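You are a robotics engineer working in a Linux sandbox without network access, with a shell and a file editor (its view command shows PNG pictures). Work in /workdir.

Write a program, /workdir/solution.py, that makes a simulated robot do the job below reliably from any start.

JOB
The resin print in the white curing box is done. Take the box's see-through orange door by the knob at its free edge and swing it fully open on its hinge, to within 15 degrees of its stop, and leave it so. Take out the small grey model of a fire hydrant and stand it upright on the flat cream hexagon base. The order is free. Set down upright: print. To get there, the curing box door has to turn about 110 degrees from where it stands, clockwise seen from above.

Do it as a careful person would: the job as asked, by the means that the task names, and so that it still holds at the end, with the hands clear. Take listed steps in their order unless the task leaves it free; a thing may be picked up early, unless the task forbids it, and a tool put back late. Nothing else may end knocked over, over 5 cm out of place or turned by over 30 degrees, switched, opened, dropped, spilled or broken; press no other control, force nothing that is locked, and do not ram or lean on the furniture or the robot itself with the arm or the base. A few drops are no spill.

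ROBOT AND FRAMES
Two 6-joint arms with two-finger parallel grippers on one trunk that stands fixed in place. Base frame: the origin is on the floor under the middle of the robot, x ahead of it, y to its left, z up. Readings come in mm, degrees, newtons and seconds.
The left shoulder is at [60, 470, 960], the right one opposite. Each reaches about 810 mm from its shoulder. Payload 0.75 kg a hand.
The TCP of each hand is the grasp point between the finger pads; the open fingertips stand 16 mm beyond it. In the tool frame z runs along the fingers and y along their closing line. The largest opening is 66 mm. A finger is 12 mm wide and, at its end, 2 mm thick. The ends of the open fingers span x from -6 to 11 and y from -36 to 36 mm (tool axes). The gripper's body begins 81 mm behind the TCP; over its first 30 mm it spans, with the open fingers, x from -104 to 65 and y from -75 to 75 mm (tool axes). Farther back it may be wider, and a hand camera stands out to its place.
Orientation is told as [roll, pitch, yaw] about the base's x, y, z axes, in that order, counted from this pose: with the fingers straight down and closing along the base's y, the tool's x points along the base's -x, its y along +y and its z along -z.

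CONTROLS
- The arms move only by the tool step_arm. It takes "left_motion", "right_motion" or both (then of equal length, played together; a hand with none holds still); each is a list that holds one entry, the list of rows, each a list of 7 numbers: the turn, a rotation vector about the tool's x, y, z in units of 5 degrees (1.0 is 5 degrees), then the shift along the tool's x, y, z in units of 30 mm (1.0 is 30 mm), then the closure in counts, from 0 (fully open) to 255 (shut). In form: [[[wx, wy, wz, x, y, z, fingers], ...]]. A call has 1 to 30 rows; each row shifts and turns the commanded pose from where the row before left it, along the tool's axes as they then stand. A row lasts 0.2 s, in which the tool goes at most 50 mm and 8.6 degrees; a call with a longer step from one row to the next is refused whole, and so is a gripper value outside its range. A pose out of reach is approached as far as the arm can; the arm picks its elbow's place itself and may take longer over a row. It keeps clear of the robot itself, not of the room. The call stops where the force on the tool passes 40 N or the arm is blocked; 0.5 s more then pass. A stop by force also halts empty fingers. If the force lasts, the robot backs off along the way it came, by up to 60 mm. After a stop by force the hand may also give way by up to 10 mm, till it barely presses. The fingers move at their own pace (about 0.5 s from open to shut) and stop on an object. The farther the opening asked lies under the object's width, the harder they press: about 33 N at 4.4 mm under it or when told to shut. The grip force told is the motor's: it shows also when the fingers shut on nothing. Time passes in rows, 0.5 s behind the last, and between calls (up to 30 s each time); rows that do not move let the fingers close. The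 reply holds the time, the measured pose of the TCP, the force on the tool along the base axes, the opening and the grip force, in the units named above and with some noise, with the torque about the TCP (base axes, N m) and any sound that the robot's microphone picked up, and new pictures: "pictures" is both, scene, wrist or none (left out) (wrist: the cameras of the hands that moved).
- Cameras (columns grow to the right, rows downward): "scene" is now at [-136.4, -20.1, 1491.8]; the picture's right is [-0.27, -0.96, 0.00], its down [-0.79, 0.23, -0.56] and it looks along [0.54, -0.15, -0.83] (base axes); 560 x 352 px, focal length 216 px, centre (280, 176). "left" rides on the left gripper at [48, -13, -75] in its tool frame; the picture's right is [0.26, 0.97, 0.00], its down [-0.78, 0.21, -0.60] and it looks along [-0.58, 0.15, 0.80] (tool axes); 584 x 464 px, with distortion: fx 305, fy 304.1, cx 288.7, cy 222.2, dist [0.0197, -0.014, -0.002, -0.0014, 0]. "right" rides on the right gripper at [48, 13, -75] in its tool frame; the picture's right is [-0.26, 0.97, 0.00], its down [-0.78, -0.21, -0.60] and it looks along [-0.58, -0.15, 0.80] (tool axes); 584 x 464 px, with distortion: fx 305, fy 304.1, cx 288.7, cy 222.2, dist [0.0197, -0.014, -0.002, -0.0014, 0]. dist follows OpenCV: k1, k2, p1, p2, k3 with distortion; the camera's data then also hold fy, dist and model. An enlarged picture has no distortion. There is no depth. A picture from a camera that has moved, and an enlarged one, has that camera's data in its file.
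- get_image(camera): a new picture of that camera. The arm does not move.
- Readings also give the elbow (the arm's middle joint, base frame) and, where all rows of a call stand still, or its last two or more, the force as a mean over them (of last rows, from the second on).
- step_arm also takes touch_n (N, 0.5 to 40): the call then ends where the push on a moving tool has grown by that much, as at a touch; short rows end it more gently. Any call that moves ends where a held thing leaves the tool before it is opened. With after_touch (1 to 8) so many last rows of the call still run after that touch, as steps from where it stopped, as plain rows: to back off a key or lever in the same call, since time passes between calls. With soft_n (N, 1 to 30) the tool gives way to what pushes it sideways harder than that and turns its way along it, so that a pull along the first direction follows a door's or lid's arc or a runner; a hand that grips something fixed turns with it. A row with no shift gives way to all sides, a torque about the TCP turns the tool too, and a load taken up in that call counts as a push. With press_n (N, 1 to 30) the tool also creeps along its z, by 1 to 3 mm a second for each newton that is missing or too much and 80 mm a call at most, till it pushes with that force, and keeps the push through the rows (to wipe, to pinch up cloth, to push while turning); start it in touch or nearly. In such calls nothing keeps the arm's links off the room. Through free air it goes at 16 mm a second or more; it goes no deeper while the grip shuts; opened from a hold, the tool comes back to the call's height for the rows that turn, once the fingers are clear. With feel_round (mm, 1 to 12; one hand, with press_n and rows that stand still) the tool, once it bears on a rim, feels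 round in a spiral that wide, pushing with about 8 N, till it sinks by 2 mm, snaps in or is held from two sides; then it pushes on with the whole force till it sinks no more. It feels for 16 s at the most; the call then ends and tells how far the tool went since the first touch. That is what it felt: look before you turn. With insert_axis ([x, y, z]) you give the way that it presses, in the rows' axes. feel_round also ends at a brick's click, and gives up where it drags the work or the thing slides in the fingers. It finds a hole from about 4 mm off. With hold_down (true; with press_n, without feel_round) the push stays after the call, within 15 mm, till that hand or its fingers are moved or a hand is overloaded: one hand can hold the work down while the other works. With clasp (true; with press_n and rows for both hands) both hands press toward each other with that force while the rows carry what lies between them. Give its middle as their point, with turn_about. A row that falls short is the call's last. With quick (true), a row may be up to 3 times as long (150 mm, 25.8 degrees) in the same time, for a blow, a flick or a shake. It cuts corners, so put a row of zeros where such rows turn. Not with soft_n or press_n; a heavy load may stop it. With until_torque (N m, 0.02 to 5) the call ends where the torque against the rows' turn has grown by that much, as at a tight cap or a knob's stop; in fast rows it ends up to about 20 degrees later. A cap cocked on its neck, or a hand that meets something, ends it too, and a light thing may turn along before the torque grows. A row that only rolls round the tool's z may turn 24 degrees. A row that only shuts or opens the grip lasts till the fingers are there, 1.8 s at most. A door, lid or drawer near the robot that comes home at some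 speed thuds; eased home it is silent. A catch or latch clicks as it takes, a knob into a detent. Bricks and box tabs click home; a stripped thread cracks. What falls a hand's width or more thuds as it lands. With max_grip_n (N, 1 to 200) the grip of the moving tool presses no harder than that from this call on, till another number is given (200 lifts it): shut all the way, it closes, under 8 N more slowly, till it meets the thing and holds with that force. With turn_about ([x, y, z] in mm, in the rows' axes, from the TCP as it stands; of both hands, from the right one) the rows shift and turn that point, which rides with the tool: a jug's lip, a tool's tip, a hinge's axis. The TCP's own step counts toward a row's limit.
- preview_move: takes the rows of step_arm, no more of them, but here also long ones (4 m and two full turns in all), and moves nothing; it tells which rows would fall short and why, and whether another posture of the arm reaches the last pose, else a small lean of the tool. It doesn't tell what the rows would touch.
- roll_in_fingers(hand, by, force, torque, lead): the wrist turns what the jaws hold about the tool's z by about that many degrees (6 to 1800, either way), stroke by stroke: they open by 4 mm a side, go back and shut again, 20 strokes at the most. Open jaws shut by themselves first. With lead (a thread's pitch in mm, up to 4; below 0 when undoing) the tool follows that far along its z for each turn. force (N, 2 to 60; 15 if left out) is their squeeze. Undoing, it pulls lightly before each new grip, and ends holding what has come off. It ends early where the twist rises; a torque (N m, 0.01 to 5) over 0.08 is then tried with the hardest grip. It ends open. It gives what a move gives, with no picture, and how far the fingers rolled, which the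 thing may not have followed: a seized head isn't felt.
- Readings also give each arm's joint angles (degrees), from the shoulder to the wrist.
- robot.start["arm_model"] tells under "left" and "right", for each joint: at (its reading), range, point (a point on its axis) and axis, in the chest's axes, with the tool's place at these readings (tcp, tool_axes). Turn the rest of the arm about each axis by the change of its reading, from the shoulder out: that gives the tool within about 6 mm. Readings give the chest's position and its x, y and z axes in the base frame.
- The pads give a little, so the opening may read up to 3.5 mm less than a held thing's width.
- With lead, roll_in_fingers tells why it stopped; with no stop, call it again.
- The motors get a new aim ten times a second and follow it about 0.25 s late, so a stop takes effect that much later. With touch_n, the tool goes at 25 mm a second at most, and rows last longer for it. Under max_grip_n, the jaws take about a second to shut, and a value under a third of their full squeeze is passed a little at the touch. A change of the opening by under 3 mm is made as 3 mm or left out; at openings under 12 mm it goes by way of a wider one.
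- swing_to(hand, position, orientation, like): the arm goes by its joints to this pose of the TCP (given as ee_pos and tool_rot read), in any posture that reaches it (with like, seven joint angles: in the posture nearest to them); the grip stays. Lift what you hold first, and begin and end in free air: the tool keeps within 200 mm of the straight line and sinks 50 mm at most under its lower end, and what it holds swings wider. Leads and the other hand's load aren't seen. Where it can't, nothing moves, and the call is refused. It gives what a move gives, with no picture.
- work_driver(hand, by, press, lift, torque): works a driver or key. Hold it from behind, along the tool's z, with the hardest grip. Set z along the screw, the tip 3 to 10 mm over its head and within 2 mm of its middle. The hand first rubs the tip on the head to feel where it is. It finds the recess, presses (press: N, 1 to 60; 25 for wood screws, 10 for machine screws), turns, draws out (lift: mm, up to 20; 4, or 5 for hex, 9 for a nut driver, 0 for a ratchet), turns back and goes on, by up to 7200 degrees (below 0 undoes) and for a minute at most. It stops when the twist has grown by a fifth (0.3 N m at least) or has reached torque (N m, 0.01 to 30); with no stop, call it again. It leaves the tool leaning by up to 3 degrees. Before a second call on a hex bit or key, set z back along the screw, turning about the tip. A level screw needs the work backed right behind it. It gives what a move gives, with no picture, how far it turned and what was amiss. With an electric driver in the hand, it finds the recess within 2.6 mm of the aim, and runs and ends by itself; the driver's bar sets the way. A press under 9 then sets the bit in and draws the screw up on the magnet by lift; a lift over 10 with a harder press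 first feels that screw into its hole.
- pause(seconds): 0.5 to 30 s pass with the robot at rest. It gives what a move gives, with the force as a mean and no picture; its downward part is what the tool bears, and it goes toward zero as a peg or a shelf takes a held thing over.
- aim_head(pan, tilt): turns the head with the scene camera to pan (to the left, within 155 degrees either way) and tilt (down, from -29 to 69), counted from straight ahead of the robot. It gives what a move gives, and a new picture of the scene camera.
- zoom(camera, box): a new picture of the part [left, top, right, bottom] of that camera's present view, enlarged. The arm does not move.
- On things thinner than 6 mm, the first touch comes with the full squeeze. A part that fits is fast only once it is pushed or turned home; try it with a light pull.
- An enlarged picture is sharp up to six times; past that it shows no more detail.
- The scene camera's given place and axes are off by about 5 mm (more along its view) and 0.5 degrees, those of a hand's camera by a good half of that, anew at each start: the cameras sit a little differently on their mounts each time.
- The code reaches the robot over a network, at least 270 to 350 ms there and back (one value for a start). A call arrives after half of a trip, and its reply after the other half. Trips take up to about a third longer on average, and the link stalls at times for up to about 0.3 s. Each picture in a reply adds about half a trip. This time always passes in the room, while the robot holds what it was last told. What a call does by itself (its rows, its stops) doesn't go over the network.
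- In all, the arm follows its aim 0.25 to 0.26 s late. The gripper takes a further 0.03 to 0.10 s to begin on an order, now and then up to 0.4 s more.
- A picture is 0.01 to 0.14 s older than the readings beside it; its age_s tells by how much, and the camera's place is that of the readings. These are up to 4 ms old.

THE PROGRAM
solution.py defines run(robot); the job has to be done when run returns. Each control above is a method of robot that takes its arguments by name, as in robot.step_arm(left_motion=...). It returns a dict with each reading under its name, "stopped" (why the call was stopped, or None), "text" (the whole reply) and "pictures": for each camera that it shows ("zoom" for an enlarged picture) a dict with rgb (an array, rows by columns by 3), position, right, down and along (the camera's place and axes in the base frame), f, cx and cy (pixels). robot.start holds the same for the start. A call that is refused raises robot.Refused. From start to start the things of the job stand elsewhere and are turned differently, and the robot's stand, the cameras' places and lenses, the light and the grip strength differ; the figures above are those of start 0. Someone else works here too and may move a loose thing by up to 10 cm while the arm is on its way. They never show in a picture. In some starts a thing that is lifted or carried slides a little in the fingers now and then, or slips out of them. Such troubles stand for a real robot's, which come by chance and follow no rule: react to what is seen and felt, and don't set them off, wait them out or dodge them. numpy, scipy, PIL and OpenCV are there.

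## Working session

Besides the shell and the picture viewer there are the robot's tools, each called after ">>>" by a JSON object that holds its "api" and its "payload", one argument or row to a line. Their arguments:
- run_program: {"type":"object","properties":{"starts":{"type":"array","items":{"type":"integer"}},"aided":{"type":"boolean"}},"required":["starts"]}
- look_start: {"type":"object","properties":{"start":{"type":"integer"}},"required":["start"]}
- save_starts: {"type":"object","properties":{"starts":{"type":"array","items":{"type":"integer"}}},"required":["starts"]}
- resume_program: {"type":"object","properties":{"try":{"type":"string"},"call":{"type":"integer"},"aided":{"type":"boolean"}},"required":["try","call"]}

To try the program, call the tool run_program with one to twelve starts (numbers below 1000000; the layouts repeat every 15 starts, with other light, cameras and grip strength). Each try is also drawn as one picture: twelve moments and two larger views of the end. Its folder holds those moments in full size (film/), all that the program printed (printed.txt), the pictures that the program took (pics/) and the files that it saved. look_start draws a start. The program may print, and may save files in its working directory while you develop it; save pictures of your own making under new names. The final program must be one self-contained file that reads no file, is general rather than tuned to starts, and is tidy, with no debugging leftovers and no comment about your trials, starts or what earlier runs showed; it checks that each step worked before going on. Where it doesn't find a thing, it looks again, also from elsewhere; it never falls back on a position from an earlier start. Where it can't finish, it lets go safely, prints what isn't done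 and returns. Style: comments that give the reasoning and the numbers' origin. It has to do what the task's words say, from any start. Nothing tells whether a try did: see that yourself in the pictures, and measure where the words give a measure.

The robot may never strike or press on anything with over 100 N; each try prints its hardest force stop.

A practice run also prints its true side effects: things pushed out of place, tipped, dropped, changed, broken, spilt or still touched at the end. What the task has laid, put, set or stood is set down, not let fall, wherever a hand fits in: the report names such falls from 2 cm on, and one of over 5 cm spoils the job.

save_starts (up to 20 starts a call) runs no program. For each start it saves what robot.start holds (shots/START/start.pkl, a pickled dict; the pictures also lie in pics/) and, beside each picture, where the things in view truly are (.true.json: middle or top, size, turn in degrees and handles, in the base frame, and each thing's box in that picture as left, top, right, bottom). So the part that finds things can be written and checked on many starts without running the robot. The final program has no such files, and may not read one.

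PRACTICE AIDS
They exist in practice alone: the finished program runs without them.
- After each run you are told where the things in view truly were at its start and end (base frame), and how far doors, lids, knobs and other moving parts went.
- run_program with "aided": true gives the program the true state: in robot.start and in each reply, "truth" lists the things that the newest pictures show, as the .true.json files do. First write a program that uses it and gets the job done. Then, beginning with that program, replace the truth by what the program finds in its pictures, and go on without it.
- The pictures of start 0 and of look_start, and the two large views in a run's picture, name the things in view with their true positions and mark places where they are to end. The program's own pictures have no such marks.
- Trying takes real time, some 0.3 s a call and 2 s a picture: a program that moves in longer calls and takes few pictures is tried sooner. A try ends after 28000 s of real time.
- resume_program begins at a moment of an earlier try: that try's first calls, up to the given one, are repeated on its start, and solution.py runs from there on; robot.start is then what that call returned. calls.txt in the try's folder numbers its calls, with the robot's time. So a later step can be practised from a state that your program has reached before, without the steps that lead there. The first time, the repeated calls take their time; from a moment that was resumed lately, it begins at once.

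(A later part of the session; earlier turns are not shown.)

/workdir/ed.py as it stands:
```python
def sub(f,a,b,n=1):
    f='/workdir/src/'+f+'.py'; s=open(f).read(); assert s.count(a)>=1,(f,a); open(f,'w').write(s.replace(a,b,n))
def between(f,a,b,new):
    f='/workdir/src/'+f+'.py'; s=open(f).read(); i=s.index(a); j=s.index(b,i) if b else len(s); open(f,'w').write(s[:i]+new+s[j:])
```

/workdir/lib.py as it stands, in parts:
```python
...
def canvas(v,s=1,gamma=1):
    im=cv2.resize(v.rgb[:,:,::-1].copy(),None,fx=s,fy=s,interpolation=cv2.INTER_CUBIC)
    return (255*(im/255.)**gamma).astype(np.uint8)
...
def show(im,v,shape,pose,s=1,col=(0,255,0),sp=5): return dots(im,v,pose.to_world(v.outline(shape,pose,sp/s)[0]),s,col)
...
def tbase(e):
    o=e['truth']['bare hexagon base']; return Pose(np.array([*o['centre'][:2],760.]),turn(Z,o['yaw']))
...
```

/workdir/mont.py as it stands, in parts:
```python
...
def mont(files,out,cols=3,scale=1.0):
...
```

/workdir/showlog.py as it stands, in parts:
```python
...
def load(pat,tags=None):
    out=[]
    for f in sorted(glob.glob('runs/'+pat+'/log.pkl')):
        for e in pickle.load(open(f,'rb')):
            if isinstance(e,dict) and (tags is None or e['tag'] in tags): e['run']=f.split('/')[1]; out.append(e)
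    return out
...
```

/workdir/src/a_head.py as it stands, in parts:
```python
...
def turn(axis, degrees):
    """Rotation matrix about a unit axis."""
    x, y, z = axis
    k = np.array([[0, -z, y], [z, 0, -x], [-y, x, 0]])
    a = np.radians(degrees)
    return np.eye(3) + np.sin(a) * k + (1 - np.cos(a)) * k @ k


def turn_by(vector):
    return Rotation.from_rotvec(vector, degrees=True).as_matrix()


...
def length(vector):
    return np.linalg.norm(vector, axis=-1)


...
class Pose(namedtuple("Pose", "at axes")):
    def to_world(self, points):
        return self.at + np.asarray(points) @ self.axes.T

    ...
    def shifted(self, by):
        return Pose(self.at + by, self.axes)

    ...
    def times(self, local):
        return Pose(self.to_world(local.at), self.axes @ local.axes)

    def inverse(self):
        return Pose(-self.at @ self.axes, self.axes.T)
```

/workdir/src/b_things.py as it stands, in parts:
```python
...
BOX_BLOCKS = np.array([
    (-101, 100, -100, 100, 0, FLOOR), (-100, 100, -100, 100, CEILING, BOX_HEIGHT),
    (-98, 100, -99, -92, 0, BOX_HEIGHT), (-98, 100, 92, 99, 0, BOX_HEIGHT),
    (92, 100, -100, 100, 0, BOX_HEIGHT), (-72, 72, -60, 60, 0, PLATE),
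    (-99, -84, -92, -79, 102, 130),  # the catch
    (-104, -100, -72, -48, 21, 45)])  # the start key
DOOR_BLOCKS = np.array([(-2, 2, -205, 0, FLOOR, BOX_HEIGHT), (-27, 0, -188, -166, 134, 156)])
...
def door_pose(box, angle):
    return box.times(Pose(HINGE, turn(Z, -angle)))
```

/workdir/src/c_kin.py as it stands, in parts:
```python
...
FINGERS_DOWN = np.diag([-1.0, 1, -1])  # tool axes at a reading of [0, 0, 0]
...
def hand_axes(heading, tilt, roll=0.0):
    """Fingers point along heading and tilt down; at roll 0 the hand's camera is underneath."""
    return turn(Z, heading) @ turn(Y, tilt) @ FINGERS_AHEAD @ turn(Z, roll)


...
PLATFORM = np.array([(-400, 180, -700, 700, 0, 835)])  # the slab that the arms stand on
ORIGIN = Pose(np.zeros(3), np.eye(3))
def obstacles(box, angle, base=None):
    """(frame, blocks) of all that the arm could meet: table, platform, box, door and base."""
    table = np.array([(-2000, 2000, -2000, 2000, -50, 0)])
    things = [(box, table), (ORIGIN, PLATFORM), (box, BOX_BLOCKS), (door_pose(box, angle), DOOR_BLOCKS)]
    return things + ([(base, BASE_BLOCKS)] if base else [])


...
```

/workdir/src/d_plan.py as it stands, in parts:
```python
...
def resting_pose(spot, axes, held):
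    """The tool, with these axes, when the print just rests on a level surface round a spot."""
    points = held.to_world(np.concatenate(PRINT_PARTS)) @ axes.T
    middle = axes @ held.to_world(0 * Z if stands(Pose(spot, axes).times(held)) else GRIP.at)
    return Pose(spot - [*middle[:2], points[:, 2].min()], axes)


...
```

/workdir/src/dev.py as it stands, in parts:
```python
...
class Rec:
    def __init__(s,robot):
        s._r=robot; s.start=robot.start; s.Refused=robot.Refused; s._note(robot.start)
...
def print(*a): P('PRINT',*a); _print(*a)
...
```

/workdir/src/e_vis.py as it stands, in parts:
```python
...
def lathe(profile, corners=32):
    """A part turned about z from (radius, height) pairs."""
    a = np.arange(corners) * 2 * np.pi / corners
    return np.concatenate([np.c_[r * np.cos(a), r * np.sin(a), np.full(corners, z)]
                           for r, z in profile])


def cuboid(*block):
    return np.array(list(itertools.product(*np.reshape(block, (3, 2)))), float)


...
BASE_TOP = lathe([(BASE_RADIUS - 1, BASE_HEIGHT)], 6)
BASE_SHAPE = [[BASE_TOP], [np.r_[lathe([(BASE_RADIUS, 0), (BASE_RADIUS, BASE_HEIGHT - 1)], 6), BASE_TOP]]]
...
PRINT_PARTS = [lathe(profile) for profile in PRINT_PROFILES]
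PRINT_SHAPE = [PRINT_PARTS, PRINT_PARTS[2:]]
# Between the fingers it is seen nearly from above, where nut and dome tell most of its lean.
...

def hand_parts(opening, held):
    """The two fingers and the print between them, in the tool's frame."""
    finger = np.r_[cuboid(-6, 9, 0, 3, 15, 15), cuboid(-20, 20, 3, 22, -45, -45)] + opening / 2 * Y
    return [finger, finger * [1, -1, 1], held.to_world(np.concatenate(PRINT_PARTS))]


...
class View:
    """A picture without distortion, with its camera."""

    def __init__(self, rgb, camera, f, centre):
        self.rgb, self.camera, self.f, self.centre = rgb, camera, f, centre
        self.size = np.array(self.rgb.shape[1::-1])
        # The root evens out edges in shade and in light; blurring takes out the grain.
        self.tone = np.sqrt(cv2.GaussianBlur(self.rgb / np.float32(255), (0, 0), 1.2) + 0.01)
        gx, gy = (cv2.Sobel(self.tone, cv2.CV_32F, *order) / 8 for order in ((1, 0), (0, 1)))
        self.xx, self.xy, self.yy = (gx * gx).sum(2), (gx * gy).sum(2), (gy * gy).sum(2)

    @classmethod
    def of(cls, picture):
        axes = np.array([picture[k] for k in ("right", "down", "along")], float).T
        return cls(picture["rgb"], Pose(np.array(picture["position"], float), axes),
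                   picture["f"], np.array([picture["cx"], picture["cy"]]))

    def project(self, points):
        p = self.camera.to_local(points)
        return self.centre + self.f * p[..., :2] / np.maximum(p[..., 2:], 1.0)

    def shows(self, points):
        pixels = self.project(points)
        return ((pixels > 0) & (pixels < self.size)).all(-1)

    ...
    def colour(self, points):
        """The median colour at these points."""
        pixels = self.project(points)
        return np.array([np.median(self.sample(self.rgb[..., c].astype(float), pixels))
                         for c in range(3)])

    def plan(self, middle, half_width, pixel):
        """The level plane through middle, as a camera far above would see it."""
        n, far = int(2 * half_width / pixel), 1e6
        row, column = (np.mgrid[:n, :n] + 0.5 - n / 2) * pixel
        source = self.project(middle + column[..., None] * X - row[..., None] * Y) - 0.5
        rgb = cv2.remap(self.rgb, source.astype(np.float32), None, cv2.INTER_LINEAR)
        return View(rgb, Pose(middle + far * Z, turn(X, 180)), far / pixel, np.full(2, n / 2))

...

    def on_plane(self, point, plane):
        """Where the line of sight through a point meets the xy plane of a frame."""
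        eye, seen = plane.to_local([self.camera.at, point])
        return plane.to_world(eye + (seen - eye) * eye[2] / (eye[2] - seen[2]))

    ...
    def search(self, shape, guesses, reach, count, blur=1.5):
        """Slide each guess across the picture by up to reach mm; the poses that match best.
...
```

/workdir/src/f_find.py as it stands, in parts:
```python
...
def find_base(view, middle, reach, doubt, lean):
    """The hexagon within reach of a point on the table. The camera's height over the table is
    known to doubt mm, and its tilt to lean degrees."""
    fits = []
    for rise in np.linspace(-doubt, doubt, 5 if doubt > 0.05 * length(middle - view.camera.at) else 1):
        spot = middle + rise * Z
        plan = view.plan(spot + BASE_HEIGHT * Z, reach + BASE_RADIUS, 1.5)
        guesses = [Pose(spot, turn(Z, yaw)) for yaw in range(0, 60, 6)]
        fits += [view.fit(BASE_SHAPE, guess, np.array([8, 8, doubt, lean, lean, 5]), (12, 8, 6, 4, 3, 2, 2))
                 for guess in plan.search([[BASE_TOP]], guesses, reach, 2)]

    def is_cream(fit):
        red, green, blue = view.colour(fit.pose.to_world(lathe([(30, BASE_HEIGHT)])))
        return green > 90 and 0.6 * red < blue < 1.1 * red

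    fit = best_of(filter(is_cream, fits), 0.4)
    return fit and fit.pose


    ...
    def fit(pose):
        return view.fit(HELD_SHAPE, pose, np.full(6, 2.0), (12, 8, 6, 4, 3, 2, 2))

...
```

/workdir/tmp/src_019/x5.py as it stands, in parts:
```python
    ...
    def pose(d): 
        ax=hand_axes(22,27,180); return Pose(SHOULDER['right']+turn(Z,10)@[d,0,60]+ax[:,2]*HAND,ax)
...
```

View /workdir/tmp/m.png

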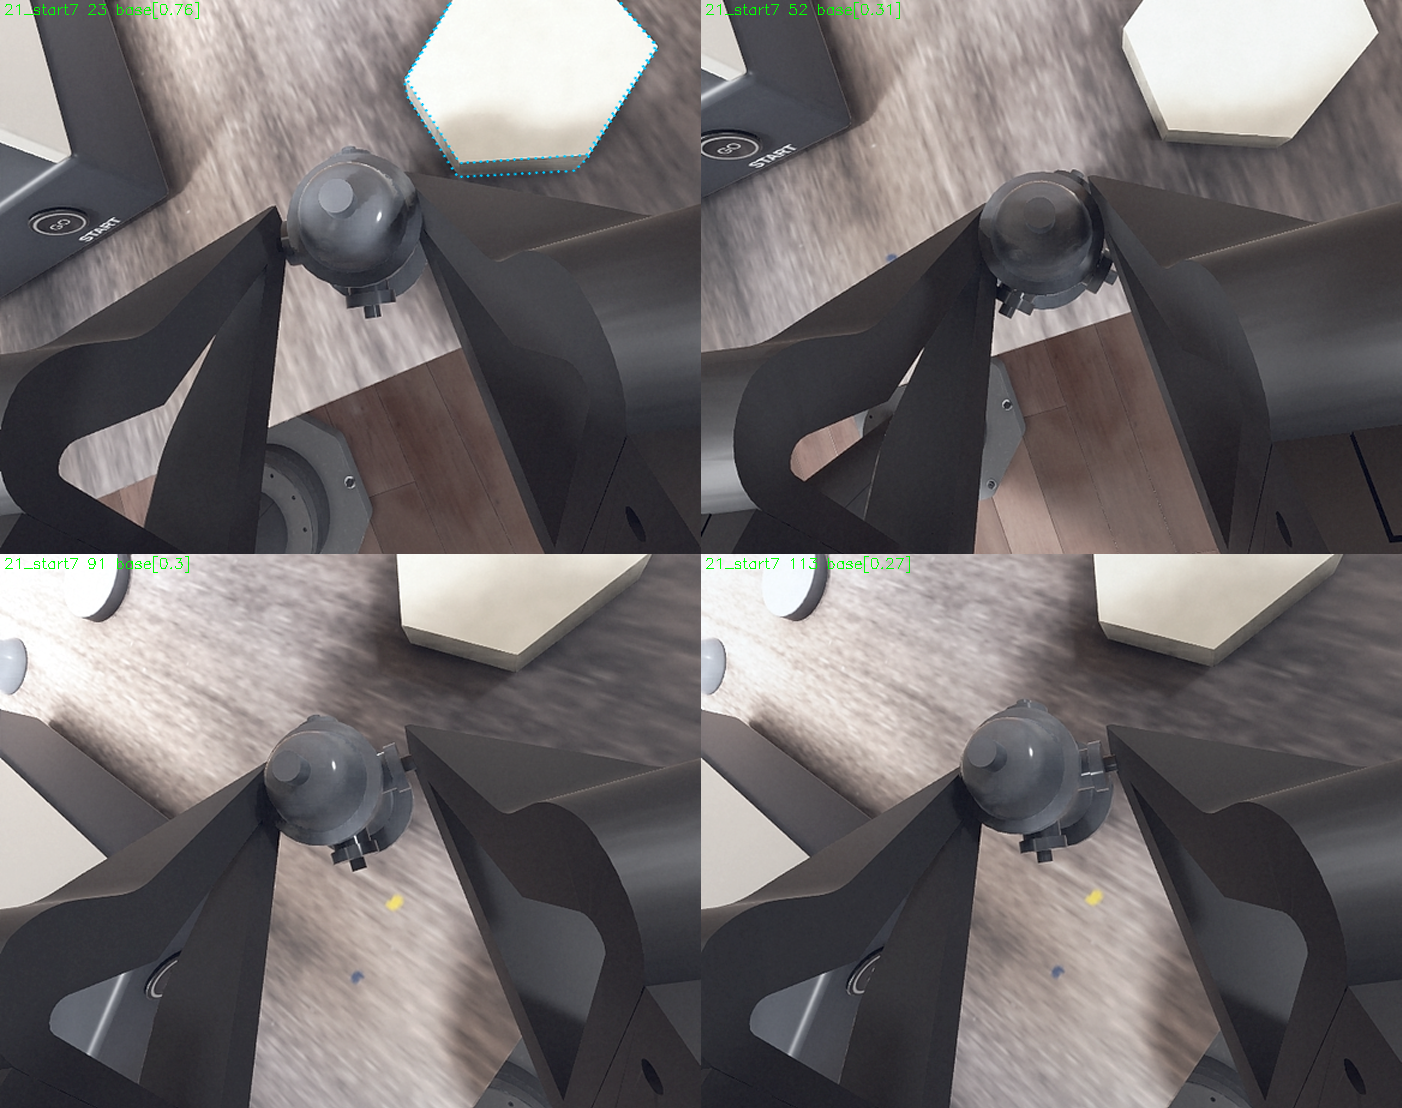

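```bash
cd /workdir && cat > t14.py <<'E'
from lib import *
L=load('021_start7'); e=L[52]; v=View.of(e['pic']); mid=e['calls'][0][1][0]
ims=[]
for rise in np.linspace(-20,20,5):
    spot=mid+rise*Z; plan=v.plan(spot+14*Z,130+42,1.5)
    gs=plan.search([[BASE_TOP]],[Pose(spot,turn(Z,y)) for y in range(0,60,6)],130,4)
    im=canvas(plan,2)
    for g in gs:
        show(im,plan,[[BASE_TOP]],g,2)
        f=v.fit(BASE_SHAPE,g,np.array([8,8,20,3,3,5]),(12,8,6,4,3,2,2)); print(rise,g.at,round(f.quality,2),f.pose.at,v.colour(f.pose.to_world(lathe([(30,14)]))))
    ims.append(im)
mont(ims,'tmp/m.png',3,1)
# visibility of the hexagon
lens=View.of(e['pic']); print(lens.size,lens.f,lens.centre)
mount=Pose(np.array([48,13,-75.]),np.array([[-0.26,0.97,0],[-0.78,-0.21,-0.6],[-0.58,-0.15,0.8]]).T)
rng=np.random.default_rng(0); rim=np.concatenate([np.linspace(BASE_TOP[i],BASE_TOP[i-1],6) for i in range(6)])-14*Z
for tilt in (45,):
  for up in (24,40):
    print('tilt',tilt,'up',up,' cols left',list(range(-90,91,15)))
    for ahead in range(0,121,15):
        row=[]
        for left in range(-90,91,15):
            sh=[]
            for k in range(20):
                tool=Pose(np.array([0,0,up+29.]),turn_by(rng.normal(0,3.5,3))@hand_axes(0,tilt,180))
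                held=Pose(np.zeros(3),hand_axes(0,tilt,180)).inverse().times(Pose(np.array([3,0,-29.]),np.eye(3)))
                lens.camera=tool.times(mount)
                P=rim@turn(Z,rng.uniform(0,60))+[ahead,left,0]+rng.normal(0,[10,10,5])
                px=lens.project(P); ok=lens.shows(P)
                for part in hand_parts(34,held):
                    h=cv2.convexHull(lens.project(tool.to_world(part)).astype(np.float32))
                    ok&=np.array([cv2.pointPolygonTest(h,tuple(p),True)<-8 for p in px])
                sh.append(ok.mean())
            row.append(int(100*np.percentile(sh,10)))
        print(f'{ahead:4d}',' '.join(f'{x:3d}' for x in row))
E
python t14.py
```

```text
-20.0 [ 557.2 -232.3  731.2] 0.35 [ 557.7 -233.   727.7] [72.8 59.8 57.1]
-20.0 [ 636.7 -313.3  731.2] 0.34 [ 637.9 -310.4  729.5] [54.6 51.8 54.9]
-20.0 [ 657.7 -154.3  731.2] 0.33 [ 655.7 -155.5  735.3] [145.7 132.5 129.6]
-20.0 [ 657.7 -157.3  731.2] 0.3 [ 659.9 -157.3  730.2] [144.1 130.4 128.2]
-10.0 [ 654.7 -157.3  741.2] 0.36 [ 654.2 -159.3  743.2] [146.2 132.6 129.6]
-10.0 [ 654.7 -157.3  741.2] 0.37 [ 656.3 -156.5  743.4] [136.1 123.4 121.8]
-10.0 [ 654.7 -158.8  741.2] 0.38 [ 654.2 -161.6  741.1] [141.5 128.7 126.6]
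-10.0 [ 653.2 -155.8  741.2] 0.28 [ 651.8 -156.2  740.8] [136.7 123.6 120.6]
0.0 [ 650.2 -157.3  751.2] 0.35 [ 651.4 -157.6  749.2] [137.2 123.5 122.6]
0.0 [ 650.2 -157.3  751.2] 0.39 [ 651.1 -157.2  751.6] [140.9 126.8 124.3]
0.0 [ 633.7 -304.3  751.2] 0.38 [ 633.9 -303.4  748.6] [51.1 49.4 51.4]
0.0 [ 651.7 -158.8  751.2] 0.37 [ 651.1 -157.2  751.8] [140.5 126.4 124. ]
10.0 [ 639.7 -158.8  761.2] 0.31 [ 639.2 -159.4  761.6] [152.1 139.4 135.4]
10.0 [ 639.7 -158.8  761.2] 0.31 [ 638.9 -160.1  762.5] [150.3 135.3 132.8]
10.0 [ 698.2 -211.3  761.2] 0.7 [ 700.2 -212.4  764.7] [212.  205.1 190.3]
10.0 [ 641.2 -158.8  761.2] 0.39 [ 640.7 -160.8  765.8] [148.3 134.3 131.1]
20.0 [ 636.7 -161.8  771.2] 0.37 [ 637.2 -162.7  771.5] [151.7 137.6 132.1]
20.0 [ 638.2 -161.8  771.2] 0.35 [ 637.  -162.4  772.3] [146.8 133.  129.6]
20.0 [ 635.2 -160.3  771.2] 0.29 [ 634.4 -161.2  772.4] [155.6 140.5 135.4]
20.0 [ 693.7 -209.8  771.2] 0.7 [ 700.2 -212.4  764.7] [212.  205.1 190.3]
[584 462] 301.0 [286.9 219.1]
tilt 45 up 24  cols left [-90, -75, -60, -45, -30, -15, 0, 15, 30, 45, 60, 75, 90]
   0  30  33  27  24  19  22  25  22  21  19  19  16  22
  15  38  38  38  41  27  25  24  24  25  27  33  29  33
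  30  38  51  49  46  41  35  36  35  36  27  41  38  41
  45  58  55  60  55  52  47  41  44  35  46  49  49  55
  60  48  66  58  63  61  63  55  58  57  60  60  63  69
  75  38  51  58  60  63  60  60  66  74  65  77  77  91
  90  36  38  46  49  52  60  55  66  69  80  85  72 100
 105  19  27  30  35  43  50  49  50  55  66  60  74  60
 120   0   0   0  27  35  33  41  48  49  46  60  52  63
tilt 45 up 40  cols left [-90, -75, -60, -45, -30, -15, 0, 15, 30, 45, 60, 75, 90]
   0  33  30  23  13  19  19  25  24  19  16  11   8   0
  15  38  40  35  27  29  21  21  19  16  16  19  16  27
  30  46  49  43  36  35  32  21  21  21  24  30  24  33
  45  51  58  52  41  43  44  36  30  40  35  44  41  41
  60  63  73  60  58  55  52  48  50  46  47  58  55  60
  75  60  63  66  63  61  55  62  60  55  61  65  75  71
  90  44  49  52  60  58  69  69  68  71  80  71  79  92
 105  25  43  49  49  52  61  60  63  63  74  87  88  99
 120  27  30  27  38  44  41  49  52  60  58  58  68  77
```

View /workdir/tmp/m.png

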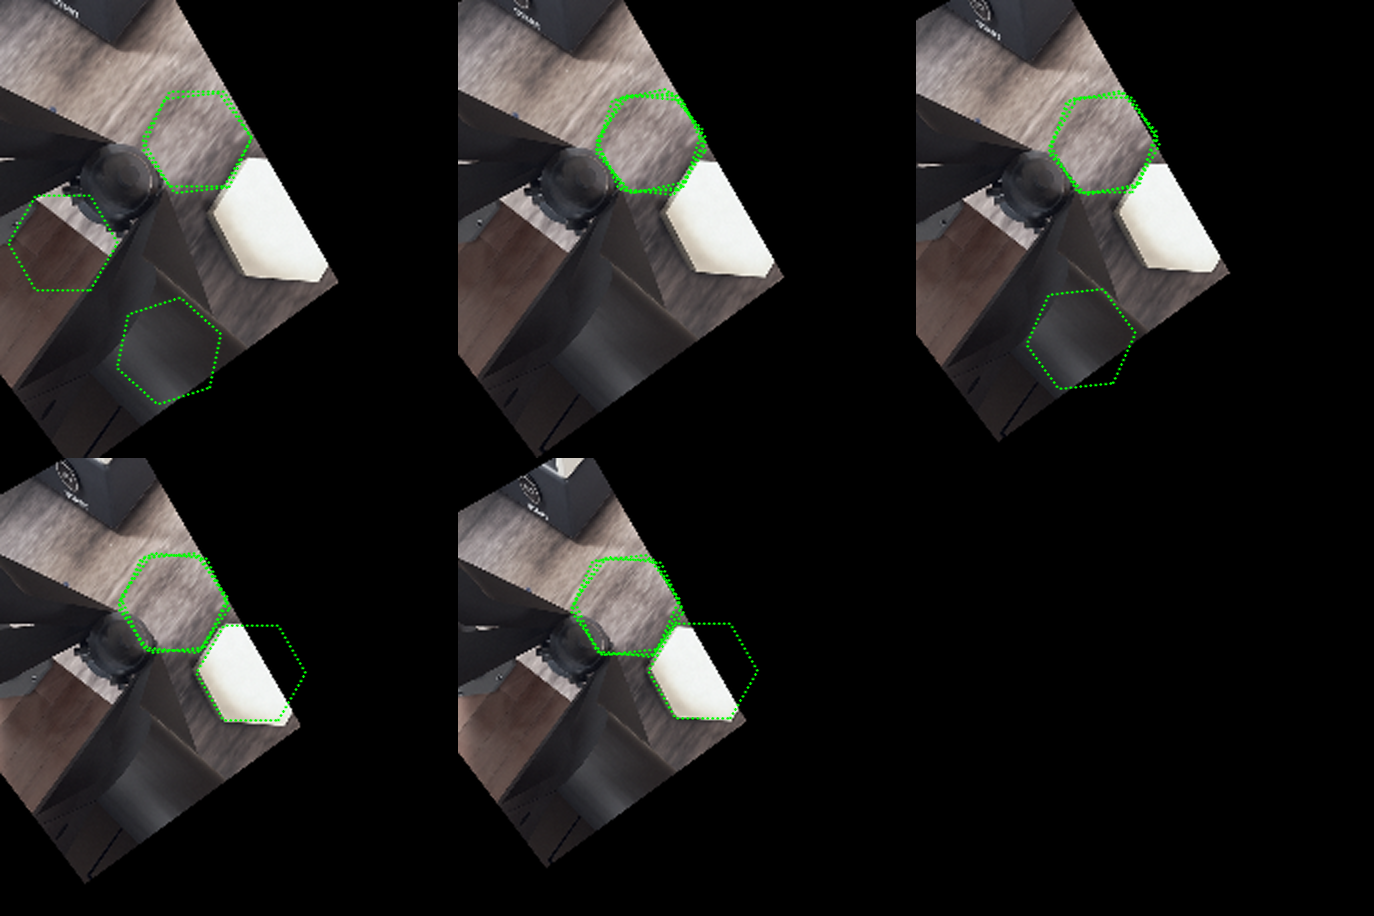

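```bash
cd /workdir && sed -n '/EPISODE 0/,+32p' runs/021_start1/dev.txt | cut -c1-190; echo; sed -n '/EPISODE 0/,+30p' runs/021_start11/dev.txt | cut -c1-190; grep -n "TRUE.* [0-9]\{1,2\}\.0\] \[" runs/021_start7/dev.txt | head -3
```

```text
PRINT EPISODE 0 rounds 1 time 171
plan_pick [ 718.4 -286.5  805.7] head 5 tilt 45 camtop True foot towards -180 stands True q [  20.   37.   85.  -35.   18. -136.] 0.2
  r #86 t=198.5 [ 653.8 -292.6  869.8] err [-1.2  0.   0.5] [ 0.7 -0.1 -0.3] F [-10  -4   5] q [  20   36   85  -35   17 -135] op 65.6
[29] refind_loose [0.73, 0.73, 0.72] [ 722.7 -289.9  773.8] moved [-1.3 -3.9 -0.2] [4.1 0.5 1.2] centre [ 723.  -291.9  801.7] axis [ 1.  -7.2 99.7]
  r #88 t=201.6 [ 681.9 -295.4  840.9] err [-0.2  0.3  0.2] [-0.1 -0.   0.1] F [-19  -7   4] q [  18   44   77  -32   17 -140] op 65.6
[30] refind_loose [0.69, 0.68, 0.68] [ 723.2 -291.4  774.7] moved [ 0.5 -1.4  1. ] [ 0.  -0.3  2.6] centre [ 723.4 -293.4  802.7] axis [ 0.8 -7.2 99.7]
  r #90 t=204.3 [ 703.6 -294.7  820.4] err [-0.1  0.4 -0.1] [-0.2  0.1  0.1] F [-21  -7   5] q [  18   50   70  -29   19 -144] op 65.6
[31] refind_loose [0.71, 0.7, 0.7] [ 724.2 -291.6  775. ] moved [ 1.1 -0.2  0.2] [ 0.1 -0.5 -1.5] centre [ 724.2 -293.6  802.9] axis [-0.3 -7.4 99.7]
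  r #92 t=206.9 [ 718.8 -293.1  806.7] err [0.3 0.9 0.1] [-0.2  0.1  0.1] F [-23  -8   4] q [  18   54   64  -26   20 -147] op 65.6
[32] refind_loose [0.82, 0.81, 0.81] [ 723.8 -292.1  775.5] moved [-0.5 -0.5  0.5] [-0.1  0.1  3.4] centre [ 723.9 -294.1  803.4] axis [ 0.4 -7.2 99.7]
  r #94 t=209.3 [ 718.5 -294.2  808.6] err [0.3 0.3 1.6] [ 0.1 -0.2  0.2] F [25 10 -9] q [  17   54   64  -26   19 -147] op 65.6
[33] find_held [0.73] [ 723.8 -292.8  776.1] moved [ 0.  -0.7  0.6] [0.  0.1 0. ]
[34] find_held [0.72] [ 723.8 -292.9  776.3] moved [-0.  -0.1  0.2] [ 0. -0. -0.]
PRINT drill: no place
   TRUE hydrant prin [667.0, -154.0, 898.0] [ -56.6 -181.   138. ] tilt 83 yaw -50.0
   TRUE curing box [576.0, 35.0, 886.0] [  0.   0. 126.] tilt 5 yaw 49.0
   TRUE hydrant prin [526.0, -131.0, 826.0] [-158.1  -71.2   66. ] tilt 68 yaw -72.0
   TRUE curing box [581.0, 36.0, 877.0] [  0.   0. 117.] tilt 0 yaw 47.0
  r #99 t=225.0 [ 515.8 -141.1  826.9] err [-0.5  0.5  4.2] [ 0.3 -0.3  0.5] F [17 18 -9] q [  49   48   70  133  -64 -156] op 31.6
PRINT drill: drop, roll 99
   TRUE hydrant prin [543.0, -108.0, 788.0] [-131.2  -70.4   28. ] tilt 0 yaw -115.0
  r #101 t=228.6 [ 483.8 -125.1  862.7] err [-2.6 -1.1 -1.9] [-0.5  0.4 -0.3] F [ 0 -1 -9] q [  53   44   71  135  -70 -156] op 65.6
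   TRUE curing box [579.0, 36.0, 880.0] [  0.   0. 120.] tilt 1 yaw 47.0
   STOPPED step_arm stopped in row 5 (right hand): the force on the tool passed its limit at 40 N (the readings are from after the stop); the commanded pose is now the measured one
  r #102 t=230.6 [ 486.4 -121.   870.2] err [ 133.1  482.6 -270.7] [-12.7  26.1  54. ] F [ 2  2 -2] q [  53   44   69  136  -71 -159] op 65.6
PRINT Trouble the right arm stopped in row 5 (right hand): the force on the tool passed its limit at 40 N (the readings are from after the stop); the commanded pose is now the measured one
   STOPPED step_arm stopped in row 6 (right hand): the force on the tool passed its limit at 40 N (the readings are from after the stop); the commanded pose is now the measured one
  r #104 t=233.3 [ 485.2 -121.4  870.4] err [ 132.7  480.  -267.9] [-12.4  24.9  52.9] F [-1  0 -1] q [  53   44   69  136  -71 -161] op 65.6
PRINT Trouble the right arm stopped in row 6 (right hand): the force on the tool passed its limit at 40 N (the readings are from after the stop); the commanded pose is now the measured one
   STOPPED step_arm stopped in row 6 (right hand): the force on the tool passed its limit at 40 N (the readings are from after the stop); the commanded pose is now the measured one
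  r #106 t=235.9 [ 484.8 -121.7  870.6] err [ 133.8  479.  -266.1] [-12.1  24.4  52.8] F [ 0 -1 -1] q [  53   44   69  137  -72 -162] op 65.6
PRINT Trouble the right arm stopped in row 6 (right hand): the force on the tool passed its limit at 40 N (the readings are from after the stop); the commanded pose is now the measured one
   STOPPED step_arm stopped in row 6 (right hand): the force on the tool passed its limit at 40 N (the readings are from after the stop); the commanded pose is now the measured one

PRINT EPISODE 0 rounds 1 time 165
plan_pick [ 596.3 -323.   805.7] head 0 tilt 45 camtop True foot towards -180 stands True q [ 24.  19. 117. -84.  17. -79.] 0.1
  r #82 t=173.8 [ 529.7 -323.7  868. ] err [-3.  -0.5 -1.3] [ 0.3 -0.2  0.1] F [-1  0  3] q [ 24  18 118 -87  16 -76] op 65.5
[29] refind_loose [0.8, 0.8, 0.8] [ 596.  -321.9  770.8] moved [-6.   1.1 -3.2] [ 2.2  0.7 -1.4] centre [ 596.4 -323.   798.8] axis [ 1.1 -3.9 99.9]
  r #84 t=176.6 [ 556.1 -324.3  837.5] err [ 0.8 -1.2 -0.3] [ 0.3 -0.3  0.1] F [-11  -2   6] q [ 22  26 113 -97  15 -66] op 65.5
[30] refind_loose [0.74, 0.72, 0.71] [ 595.5 -323.1  771. ] moved [-0.6 -1.1  0.2] [-0.  -0.3  3.5] centre [ 595.7 -324.1  799. ] axis [ 0.8 -3.8 99.9]
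  r #86 t=179.2 [ 575.4 -324.   817.6] err [-0.5  0.1  0.8] [ 0.3 -0.3  0.1] F [-11  -3   7] q [  21   31  108 -101   15  -63] op 65.5
[31] refind_loose [0.71, 0.71, 0.71] [ 595.6 -323.3  770.8] moved [ 0.1 -0.2 -0.2] [ 0.1 -0.2  1.8] centre [ 595.7 -324.4  798.8] axis [ 0.5 -4.  99.9]
  r #88 t=181.7 [ 589.5 -324.   803.7] err [-0.5  0.4  1.2] [ 0.2 -0.3  0.1] F [-11  -3   7] q [  20   35  105 -103   14  -62] op 65.5
[32] refind_loose [0.8, 0.8, 0.79] [ 595.4 -323.8  771.1] moved [-0.1 -0.5  0.3] [-0.  -0.1  2.1] centre [ 595.6 -324.9  799.1] axis [ 0.4 -3.9 99.9]
  r #90 t=183.8 [ 591.  -325.3  802.7] err [ 1.1 -0.4 -0.1] [ 0.1  0.  -0. ] F [-12  -4   6] q [  20   35  105 -101   14  -65] op 65.5
   TRUE hydrant prin [602.0, -331.0, 803.0] [ -12.1 -282.3   43. ] tilt 0 yaw -9.0
[33] find_held [0.79, 0.6, 0.55] [ 595.8 -331.4  771.8] moved [ 0.3 -7.7  0.7] [ 0.3 -0.2  0.2]
   TRUE hydrant prin [603.0, -331.0, 803.0] [ -11.1 -282.2   43. ] tilt 1 yaw -9.0
[34] find_held [0.78] [ 596.  -331.2  771.6] moved [ 0.2  0.1 -0.2] [ 0.1 -0.   0.8]
PRINT drill: no place
   TRUE hydrant prin [553.0, -381.0, 794.0] [ -60.2 -333.1   34. ] tilt 36 yaw -100.0
   TRUE hydrant prin [475.0, -312.0, 780.0] [-139.4 -265.5   20. ] tilt 83 yaw 89.0
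   TRUE hydrant prin [470.0, -226.0, 824.0] [-145.9 -179.6   64. ] tilt 45 yaw 74.0
  r #96 t=210.5 [ 467.4 -234.1  826.8] err [ 5.7  1.6 13.4] [ 0.6 -2.2  0.3] F [ 7  3 -1] q [ 14  30 106  61  47  60] op 32.7
PRINT drill: drop, roll 0
   TRUE hydrant prin [372.0, -200.0, 725.0] [-244.3 -155.3  -35. ] tilt 95 yaw 175.0
   TRUE hydrant prin [-565.0, -418.0, 18.0] [-1177.4  -389.6  -742. ] tilt 95 yaw -30.0
   TEXT heard: thud, thud
  r #98 t=214.8 [ 469.1 -266.4  866.6] err [4.3 1.6 3. ] [ 0.4 -0.3  0.2] F [11  3 -8] q [ 10  24 107  56  53  63] op 65.7
   TRUE hydrant prin [-559.0, -421.0, 18.0] [-1171.3  -392.5  -742. ] tilt 95 yaw -30.0
  r #99 t=220.4 [ 406.4 -336.9 1188.5] err [1.8 0.7 1. ] [ 0.1 -0.2  0. ] F [12  3  6] q [  0 -26 113  57  53  63] op 65.7
[35] refind_box [0.66] [619.1 -42.7 761.4] moved [-1.2  0.   0.7] [ 0.  0. -0.]
[35] find_door [0.69, 0.68, 0.63] 102.10517377712453
[36] find_base [0.87, 0.86] [ 606.  -317.3  758.6] moved [  36.  -237.3   -2.7] up [0. 0.]
[37] find_base [0.74, 0.74] [ 603.  -316.5  761.3] moved [-3.   0.8  2.7] up [0. 0.]
846:   TRUE hydrant prin [525.0, -329.0, 24.0] [-330.9 -203.6 -736. ] tilt 85 yaw -169.0
848:   TRUE hydrant prin [559.0, -612.0, 18.0] [-507.  -427.8 -742. ] tilt 95 yaw 148.0
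```

```bash
cd /workdir && sed -n '800,850p' runs/021_start7/dev.txt | cut -c1-190; grep -n "EPISODE\|drill" runs/021_start7/dev.txt
```

```text
   TRUE hydrant prin [608.0, -214.0, 824.0] [-190.9 -181.    64. ] tilt 5 yaw 41.0
  r #724 t=1774.6 [ 595.3 -198.1  826.7] err [-1.  -0.5  0.1] [0.1 0.  0. ] F [-13  -5   6] q [ 23  38  92  72  13 105] op 32.7
[299] find_held [0.67] [ 600.7 -199.3  795. ] moved [ 0.  -0.6  0.4] [-0.1  0.   0. ]
[300] find_base [0.76, 0.76, 0.64] [ 697.7 -203.9  766.7] moved [16.  23.5 10.1] up [-6.2  4.9]
   TRUE hydrant prin [697.0, -215.0, 833.0] [-128.7 -244.7   73. ] tilt 4 yaw 42.0
  r #727 t=1778.9 [ 685.5 -200.5  833.4] err [-1.8 -1.7 -1.8] [-0.2 -0.   0. ] F [-20  -5   5] q [ 21  50  68  34  17 137] op 32.7
   TRUE hydrant prin [701.0, -214.0, 825.0] [-125.2 -246.8   65. ] tilt 4 yaw 42.0
  r #728 t=1780.5 [ 688.5 -199.6  825.5] err [ 1.2 -0.8  0.3] [-0.3 -0.1 -0. ] F [-19  -6   7] q [ 21  52  66  34  16 137] op 32.7
[301] find_held [0.66] [ 698.  -203.3  794.6] moved [ 0.6  0.3 -0.3] [ 0.1 -0.2 -0.1]
[302] find_base_under [0.26, 0.19, 0.17] [ 698.9 -220.7  762.6] moved [  1.2 -16.9  -4.1] [-0.2  0.4 -1.3]
   TRUE hydrant prin [700.0, -232.0, 821.0] [-138.6 -258.8   61. ] tilt 4 yaw 42.0
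  r #731 t=1783.9 [ 687.5 -216.   820.8] err [-0.6 -0.1 -0.7] [-0.1 -0.4  0.1] F [ 22   6 -11] q [ 19  51  69  42  16 128] op 32.7
   TRUE hydrant prin [699.0, -233.0, 808.0] [-140.  -258.8   48. ] tilt 4 yaw 42.0
  r #732 t=1785.8 [ 687.3 -216.8  808.3] err [-0.8 -0.9 -1.2] [ 0.   0.2 -0.1] F [-16  -3   8] q [ 19  52  69  44  15 127] op 32.7
  r #733 t=1787.0 [ 688.  -217.   806.4] err [-0.1 -1.1 -0.1] [ 0.   0.  -0.2] F [-11  -3   6] q [ 19  53  69  44  15 126] op 32.7
  r #734 t=1788.4 [ 688.5 -217.1  804.3] err [ 0.4 -1.2  0.8] [ 0.1 -0.  -0.3] F [-13  -3   9] q [ 19  53  69  45  15 125] op 32.7
  r #735 t=1789.7 [ 689.3 -216.1  804.4] err [ 1.2 -0.2  3.9] [ 0.2 -0.3 -0.4] F [-15  -4  10] q [ 19  53  68  45  14 125] op 32.7
   TRUE hydrant prin [702.0, -232.0, 802.0] [-137.2 -260.2   42. ] tilt 0 yaw 41.0
  r #737 t=1794.1 [ 651.3 -241.2  843.6] err [ 0.3 -0.6  1.8] [ 0.2 -0.1 -0. ] F [ 18   5 -11] q [ 18  41  84  59  13 110] op 65.7
  r #739 t=1802.7 [ 478.8 -431.5 1256.8] err [ 3.5 -0.6  1.1] [-0.4  0.4 -0.3] F [13 -1  5] q [  0 -26 113  55  13 113] op 65.7
[303] refind_box [0.76, 0.43, 0.42] [603.4  43.5 755.7] moved [ 0.1 -0.2 -0.3] [0. 0. 0.]
[303] find_door [0.71, 0.66, 0.64] 107.99918616126672
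[304] find_base [0.89, 0.86] [ 690.8 -234.4  752.6] moved [ 120.8 -154.4   -3.1] up [0. 0.]
[305] find_base [0.56, 0.56] [ 687.3 -233.9  756.2] moved [-3.5  0.6  3.6] up [0. 0.]
[306] find_print [0.65, 0.65, 0.65] [ 689.9 -239.2  769.2] moved [ 2.7 -5.3 -1. ] [-0.2 -0.2  0. ]
PRINT EPISODE 2 rounds 5 time 643
plan_pick [ 696.4 -233.   805.7] head 10 tilt 45 camtop True foot towards -180 stands True q [  25.   36.   86.  -36.   17. -135.] 0.1
  r #748 t=1831.4 [ 634.  -246.2  870.6] err [ 0.2 -1.8  1.3] [-0.1  0.2 -0.7] F [-14  -8   4] q [  25   36   86  -36   18 -134] op 65.7
[307] refind_loose [0.79, 0.79, 0.78] [ 700.8 -229.3  773.5] moved [-1.2  2.7 -0.5] [-7.3 -1.4  0. ] centre [ 700.1 -225.7  801.3] axis [-2.4 12.8 99.2]
  r #750 t=1834.6 [ 659.6 -232.2  839.9] err [-0.2  1.1 -0.4] [-0.2  0.2  0. ] F [-17  -8   4] q [  25   44   77  -34   18 -137] op 65.7
[308] refind_loose [0.8, 0.8, 0.8] [ 700.9 -228.1  774.9] moved [0.1 1.2 1.3] [-0.1  0.3  1.7] centre [ 700.3 -224.5  802.6] axis [-2.3 12.9 99.1]
  r #752 t=1837.5 [ 679.9 -230.1  819.6] err [-0.9 -1.8 -0.9] [-0.6  0.1 -0.3] F [-20 -10   6] q [  24   50   70  -33   19 -139] op 65.7
[309] refind_loose [0.79, 0.78, 0.77] [ 701.3 -226.9  774.3] moved [ 0.4  1.2 -0.6] [ 0.4 -0.2  1.6] centre [ 700.4 -223.5  802.1] axis [-3.  12.1 99.2]
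  r #754 t=1840.3 [ 695.  -225.5  805.6] err [ 0.1 -0.7 -0.2] [-0.3  0.1 -0.2] F [-19 -10   4] q [  24   54   64  -29   21 -143] op 65.7
[310] refind_loose [0.73, 0.72, 0.72] [ 701.1 -226.9  774.9] moved [-0.2  0.   0.6] [-0.3  0.5  1.8] centre [ 700.4 -223.4  802.7] axis [-2.5 12.5 99.2]
  r #756 t=1842.6 [ 692.4 -227.   801.2] err [-2.5 -2.4 -5.2] [-0.5  0.6 -0.3] F [22 10 -8] q [  24   54   64  -29   21 -142] op 65.7
  r #757 t=1843.9 [ 694.7 -226.   808.9] err [-0.2 -1.4  2.5] [-0.1 -0.2 -0.3] F [ 0 -1 -9] q [  24   54   64  -30   20 -142] op 65.7
   TRUE hydrant prin [705.0, -235.0, 805.0] [-137.2 -264.5   45. ] tilt 3 yaw 37.0
[311] find_held [0.57, 0.57, 0.42] [ 703.6 -231.6  778.5] moved [ 2.5 -4.   3.6] [-3.4 -0.1  0.2]
   TRUE hydrant prin [675.0, -240.0, 836.0] [-161.9 -246.8   76. ] tilt 3 yaw 36.0
  r #760 t=1851.1 [ 666.7 -231.1  845.6] err [-0.3 -0.7  2.3] [ 0.2 -0.2 -0.5] F [19 10 -9] q [  25   44   76  -35   19 -135] op 28.1
[312] find_held [0.6] [ 673.6 -237.6  809.7] moved [-0.5 -0.1 -0.3] [-0.1  0.2  1. ]
   TRUE hydrant prin [668.0, -204.0, 832.0] [-141.4 -216.4   72. ] tilt 53 yaw -14.0
   TRUE hydrant prin [663.0, -173.0, 832.0] [-123.  -190.9   72. ] tilt 85 yaw -43.0
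  r #763 t=1867.4 [ 650.6 -167.7  835.9] err [ 0.9  0.4 -0.2] [-0. -0. -0.] F [-17 -10   4] q [ 27  48  69   2  21 -31] op 28.1
PRINT drill: drop, roll 152
   TRUE hydrant prin [525.0, -329.0, 24.0] [-330.9 -203.6 -736. ] tilt 85 yaw -169.0
   TEXT heard: thud
   TRUE hydrant prin [559.0, -612.0, 18.0] [-507.  -427.8 -742. ] tilt 95 yaw 148.0
   TEXT heard: thud
  r #765 t=1871.2 [ 621.4 -180.9  873.7] err [0.9 1.3 0.6] [ 0.1 -0.2 -0.1] F [18 10 -5] q [ 27  38  80   2  20 -31] op 66.0
95:PRINT EPISODE 0 rounds 1 time 176
118:PRINT drill: drop, roll 130
510:PRINT EPISODE 1 rounds 7 time 862
527:PRINT drill: drop, roll 67
825:PRINT EPISODE 2 rounds 5 time 643
845:PRINT drill: drop, roll 152
1082:PRINT EPISODE 3 rounds None time 701
```

```bash
cd /workdir && cat ed.py && cp -r src tmp/src_021 && cat > /tmp/e.py <<'E'
from ed import *
sub('e_vis','''    def __init__(self, rgb, camera, f, centre):
        self.rgb, self.camera, self.f, self.centre = rgb, camera, f, centre
        self.size = np.array(self.rgb.shape[1::-1])
        # The root evens out edges in shade and in light; blurring takes out the grain.
        self.tone = np.sqrt(cv2.GaussianBlur(self.rgb / np.float32(255), (0, 0), 1.2) + 0.01)
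        gx, gy = (cv2.Sobel(self.tone, cv2.CV_32F, *order) / 8 for order in ((1, 0), (0, 1)))
        self.xx, self.xy, self.yy = (gx * gx).sum(2), (gx * gy).sum(2), (gy * gy).sum(2)
''','''    def __init__(self, rgb, camera, f, centre, valid=None):
        """Edges count only where the mask valid is 1."""
        self.rgb, self.camera, self.f, self.centre = rgb, camera, f, centre
        self.size = np.array(rgb.shape[1::-1])
        self.valid = np.ones(rgb.shape[:2], np.uint8) if valid is None else valid
        # The root evens out edges in shade and in light; blurring takes out the grain.
        tone = np.sqrt(cv2.GaussianBlur(rgb / np.float32(255), (0, 0), 1.2) + 0.01)
        gx, gy = (cv2.Sobel(tone, cv2.CV_32F, *order) * self.valid[..., None] / 8
                  for order in ((1, 0), (0, 1)))
        self.xx, self.xy, self.yy = (gx * gx).sum(2), (gx * gy).sum(2), (gy * gy).sum(2)
''')
between('e_vis','''        rgb = cv2.remap(self.rgb''','''    def on_plane''','''        rgb, valid = (cv2.remap(image, source.astype(np.float32), None, cv2.INTER_LINEAR)
                      for image in (self.rgb, self.valid))
        return View(rgb, Pose(middle + far * Z, turn(X, 180)), far / pixel, np.full(2, n / 2),
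                    cv2.erode(valid, np.ones((7, 7))))  # the picture's border is no edge

    def without(self, parts):
        """With no edges in and close to these convex parts, which are given in the base frame."""
        valid = self.valid.copy()
        for part in parts:
            cv2.fillConvexPoly(valid, cv2.convexHull(self.project(part).astype(np.int32)), 0)
        return View(self.rgb, self.camera, self.f, self.centre, cv2.erode(valid, np.ones((21, 21))))

''')
sub('e_vis','''def hand_parts(opening, held):
    """The two fingers and the print between them, in the tool's frame."""
    finger = np.r_[cuboid(-6, 9, 0, 3, 15, 15), cuboid(-20, 20, 3, 22, -45, -45)] + opening / 2 * Y
    return [finger, finger * [1, -1, 1], held.to_world(np.concatenate(PRINT_PARTS))]
''','''def hand_parts(opening, held):
    """The two fingers, and the print if they hold it, in the tool's frame."""
    finger = np.r_[cuboid(-6, 9, 0, 3, 15, 15), cuboid(-20, 20, 3, 22, -45, -45)] + opening / 2 * Y
    return [finger, finger * [1, -1, 1]] + ([held.to_world(PRINT_POINTS)] if held else [])
''')
sub('e_vis','''PRINT_SHAPE = [PRINT_PARTS, PRINT_PARTS[2:]]''','''PRINT_POINTS = np.concatenate(PRINT_PARTS)
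PRINT_SHAPE = [PRINT_PARTS, PRINT_PARTS[2:]]''')
sub('d_plan','held.to_world(np.concatenate(PRINT_PARTS))','held.to_world(PRINT_POINTS)')
sub('f_find','plan.search([[BASE_TOP]], guesses, reach, 2)]','plan.search([[BASE_TOP]], guesses, reach, 3)]')
sub('c_kin','things = [(box, table), (ORIGIN, PLATFORM), (box, BOX_BLOCKS), (door_pose(box, angle), DOOR_BLOCKS)]','''things = [(ORIGIN.shifted(box.at), table), (ORIGIN, PLATFORM), (box, BOX_BLOCKS),
              (door_pose(box, angle), DOOR_BLOCKS)]''')
E
PYTHONPATH=. python /tmp/e.py && cat > t13.py <<'E'
from lib import *
import os
def tool_of(e,side='right'):
    a=e['arms']; return Pose(np.array(a[side+'_ee_pos'],float),Rotation.from_euler('xyz',a[side+'_tool_rot'],degrees=True).as_matrix()@FINGERS_DOWN)
if __name__=='__main__':
  for run in sorted(glob.glob('runs/02[01]*')):
    L=load(os.path.basename(run)); held=None
    for i,e in enumerate(L):
        for name,a,r,q in e['calls']:
            if name=='find_held' and r: held=tool_of(e).inverse().times(Pose(*r[1:]))
            if name=='find_base' and e['cam']=='right':
                v=View.of(e['pic']).without(map(tool_of(e).to_world,hand_parts(e['arms']['right_opening'],held))); t=time.time()
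                r=find_base(v,*a)
                print(run[5:],i,q,Q[:3],None if r is None else r.at-tbase(e).at,round(time.time()-t,1))
E
python t13.py
```

```text
def sub(f,a,b,n=1):
    f='/workdir/src/'+f+'.py'; s=open(f).read(); assert s.count(a)>=1,(f,a); open(f,'w').write(s.replace(a,b,n))
def between(f,a,b,new):
    f='/workdir/src/'+f+'.py'; s=open(f).read(); i=s.index(a); j=s.index(b,i) if b else len(s); open(f,'w').write(s[:i]+new+s[j:])
020_start1 23 [0.76, 0.76, 0.76] [0.76, 0.76, 0.76] [ 6.9 -9.3 13.3] 0.3
020_start1 49 [0.72, 0.72, 0.72] [0.72, 0.72, 0.72] [ -1.5 -16.9   4.4] 0.3
020_start1 112 [0.72, 0.72, 0.72] [0.66, 0.65, 0.65] [-8.3 -5.  -4.7] 0.3
021_start1 22 [0.73, 0.73, 0.72] [0.73, 0.73, 0.72] [ 6.5 -8.9 13.5] 0.3
021_start11 22 [0.66, 0.65, 0.64] [0.65, 0.65, 0.65] [-8.4  1.5 -3.2] 0.3
021_start7 23 [0.76, 0.76, 0.76] [0.76, 0.76, 0.76] [-3.7 21.5  4.8] 0.3
021_start7 52 [0.31, 0.26, 0.24] [0.78, 0.75, 0.75] [-1.8 16.7  6. ] 0.3
021_start7 91 [0.3, 0.26] [0.6, 0.6, 0.6] [ 14.6  15.5 -19.8] 0.3
021_start7 113 [0.27] [0.6] [12.4 13.7 -8.5] 0.3
021_start7 137 [0.31, 0.29, 0.2] [] None 0.3
021_start7 161 [0.27, 0.16, 0.14] [] None 0.3
021_start7 182 [0.8, 0.7, 0.66] [0.81, 0.8, 0.8] [-5.3 24.5  5.4] 0.3
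021_start7 230 [] [0.5] [  3.8  44.5 -22.6] 0.3
021_start7 253 [0.27, 0.27, 0.22] [] None 0.3
021_start7 280 [0.27, 0.22, 0.22] [] None 0.2
021_start7 300 [0.76, 0.76, 0.64] [0.76, 0.76, 0.76] [-4.3 24.1  6.7] 0.3
```

```bash
cd /workdir && cat > t15.py <<'E'
from t13 import *
rows=[]
for run in sorted(glob.glob('runs/02[01]*')):
    L=load(os.path.basename(run))
    for i,e in enumerate(L):
        for name,a,r,q in e['calls']:
            if name=='find_loose':
                o=e['truth']['hydrant print']; c=np.array(o['centre']); v=View.of(e['pic'])
                rows.append((run[5:],i,o['tilt'],c,bool(v.shows(c)),q[:1],None if r is None else round(length(Pose(*r[1:]).to_world(28*Z)-c))))
for r in rows:
    if r[3][2]>700: print(*r)
print(len(rows))
E
python t15.py
```

```text
020_start1 40 91 [ 628. -220.  776.] False [0.36] None
020_start1 41 91 [ 628. -220.  776.] True [0.56] 8
020_start1 55 95 [ 718. -282.  792.] False [0.41] None
020_start1 56 95 [ 718. -282.  792.] True [0.65] 28
020_start1 62 95 [ 718. -282.  792.] False [0.42] None
020_start1 63 95 [ 718. -282.  792.] True [0.67] 28
020_start1 69 95 [ 718. -282.  792.] False [0.44] None
020_start1 70 95 [ 718. -282.  792.] True [0.65] 28
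020_start1 76 95 [ 718. -282.  792.] False [0.39] None
020_start1 77 95 [ 718. -282.  792.] True [0.66] 28
020_start1 83 95 [ 718. -282.  792.] False [0.43] None
020_start1 84 95 [ 718. -282.  792.] True [0.65] 28
020_start1 90 95 [ 718. -282.  792.] False [0.41] None
020_start1 91 95 [ 718. -282.  792.] True [0.78] 23
020_start1 102 95 [ 528. -198.  778.] True [0.56] 12
020_start1 104 95 [ 528. -198.  778.] True [0.62] 13
020_start1 129 91 [ 617. -155.  776.] True [0.43] None
020_start1 130 91 [ 617. -155.  776.] True [0.46] 53
021_start7 43 95 [ 517. -107.  778.] True [0.76] 9
021_start7 65 0 [ 610. -157.  788.] False [0.48] 272
021_start7 67 0 [ 610. -157.  788.] True [0.52] 101
021_start7 69 0 [ 610. -157.  788.] True [0.58] 30
021_start7 80 0 [ 610. -157.  788.] False [0.48] 125
021_start7 82 0 [ 610. -157.  788.] True [0.49] 15
021_start7 102 0 [ 605. -154.  788.] False [0.46] 131
021_start7 104 0 [ 605. -154.  788.] True [0.72] 13
021_start7 126 0 [ 604. -154.  788.] False [0.5] 270
021_start7 128 0 [ 604. -154.  788.] True [0.61] 14
021_start7 150 0 [ 607. -153.  788.] False [0.47] 122
021_start7 152 0 [ 607. -153.  788.] True [0.58] 14
021_start7 173 0 [ 604. -151.  788.] True [0.66] 20
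021_start7 202 95 [578. -86. 778.] True [0.72] 14
021_start7 217 95 [ 605. -157.  777.] False [0.47] 94
021_start7 219 95 [ 605. -157.  777.] True [0.52] 97
021_start7 221 95 [ 605. -157.  777.] True [0.53] 19
021_start7 241 0 [ 608. -157.  788.] False [0.43] None
021_start7 242 0 [ 608. -157.  788.] True [0.49] 101
021_start7 244 0 [ 608. -157.  788.] True [0.5] 34
021_start7 267 0 [ 604. -153.  788.] False [0.49] 118
021_start7 269 0 [ 604. -153.  788.] True [0.6] 201
021_start7 271 0 [ 604. -153.  788.] True [0.67] 22
021_start7 291 0 [ 603. -148.  788.] True [0.47] 20
128
```

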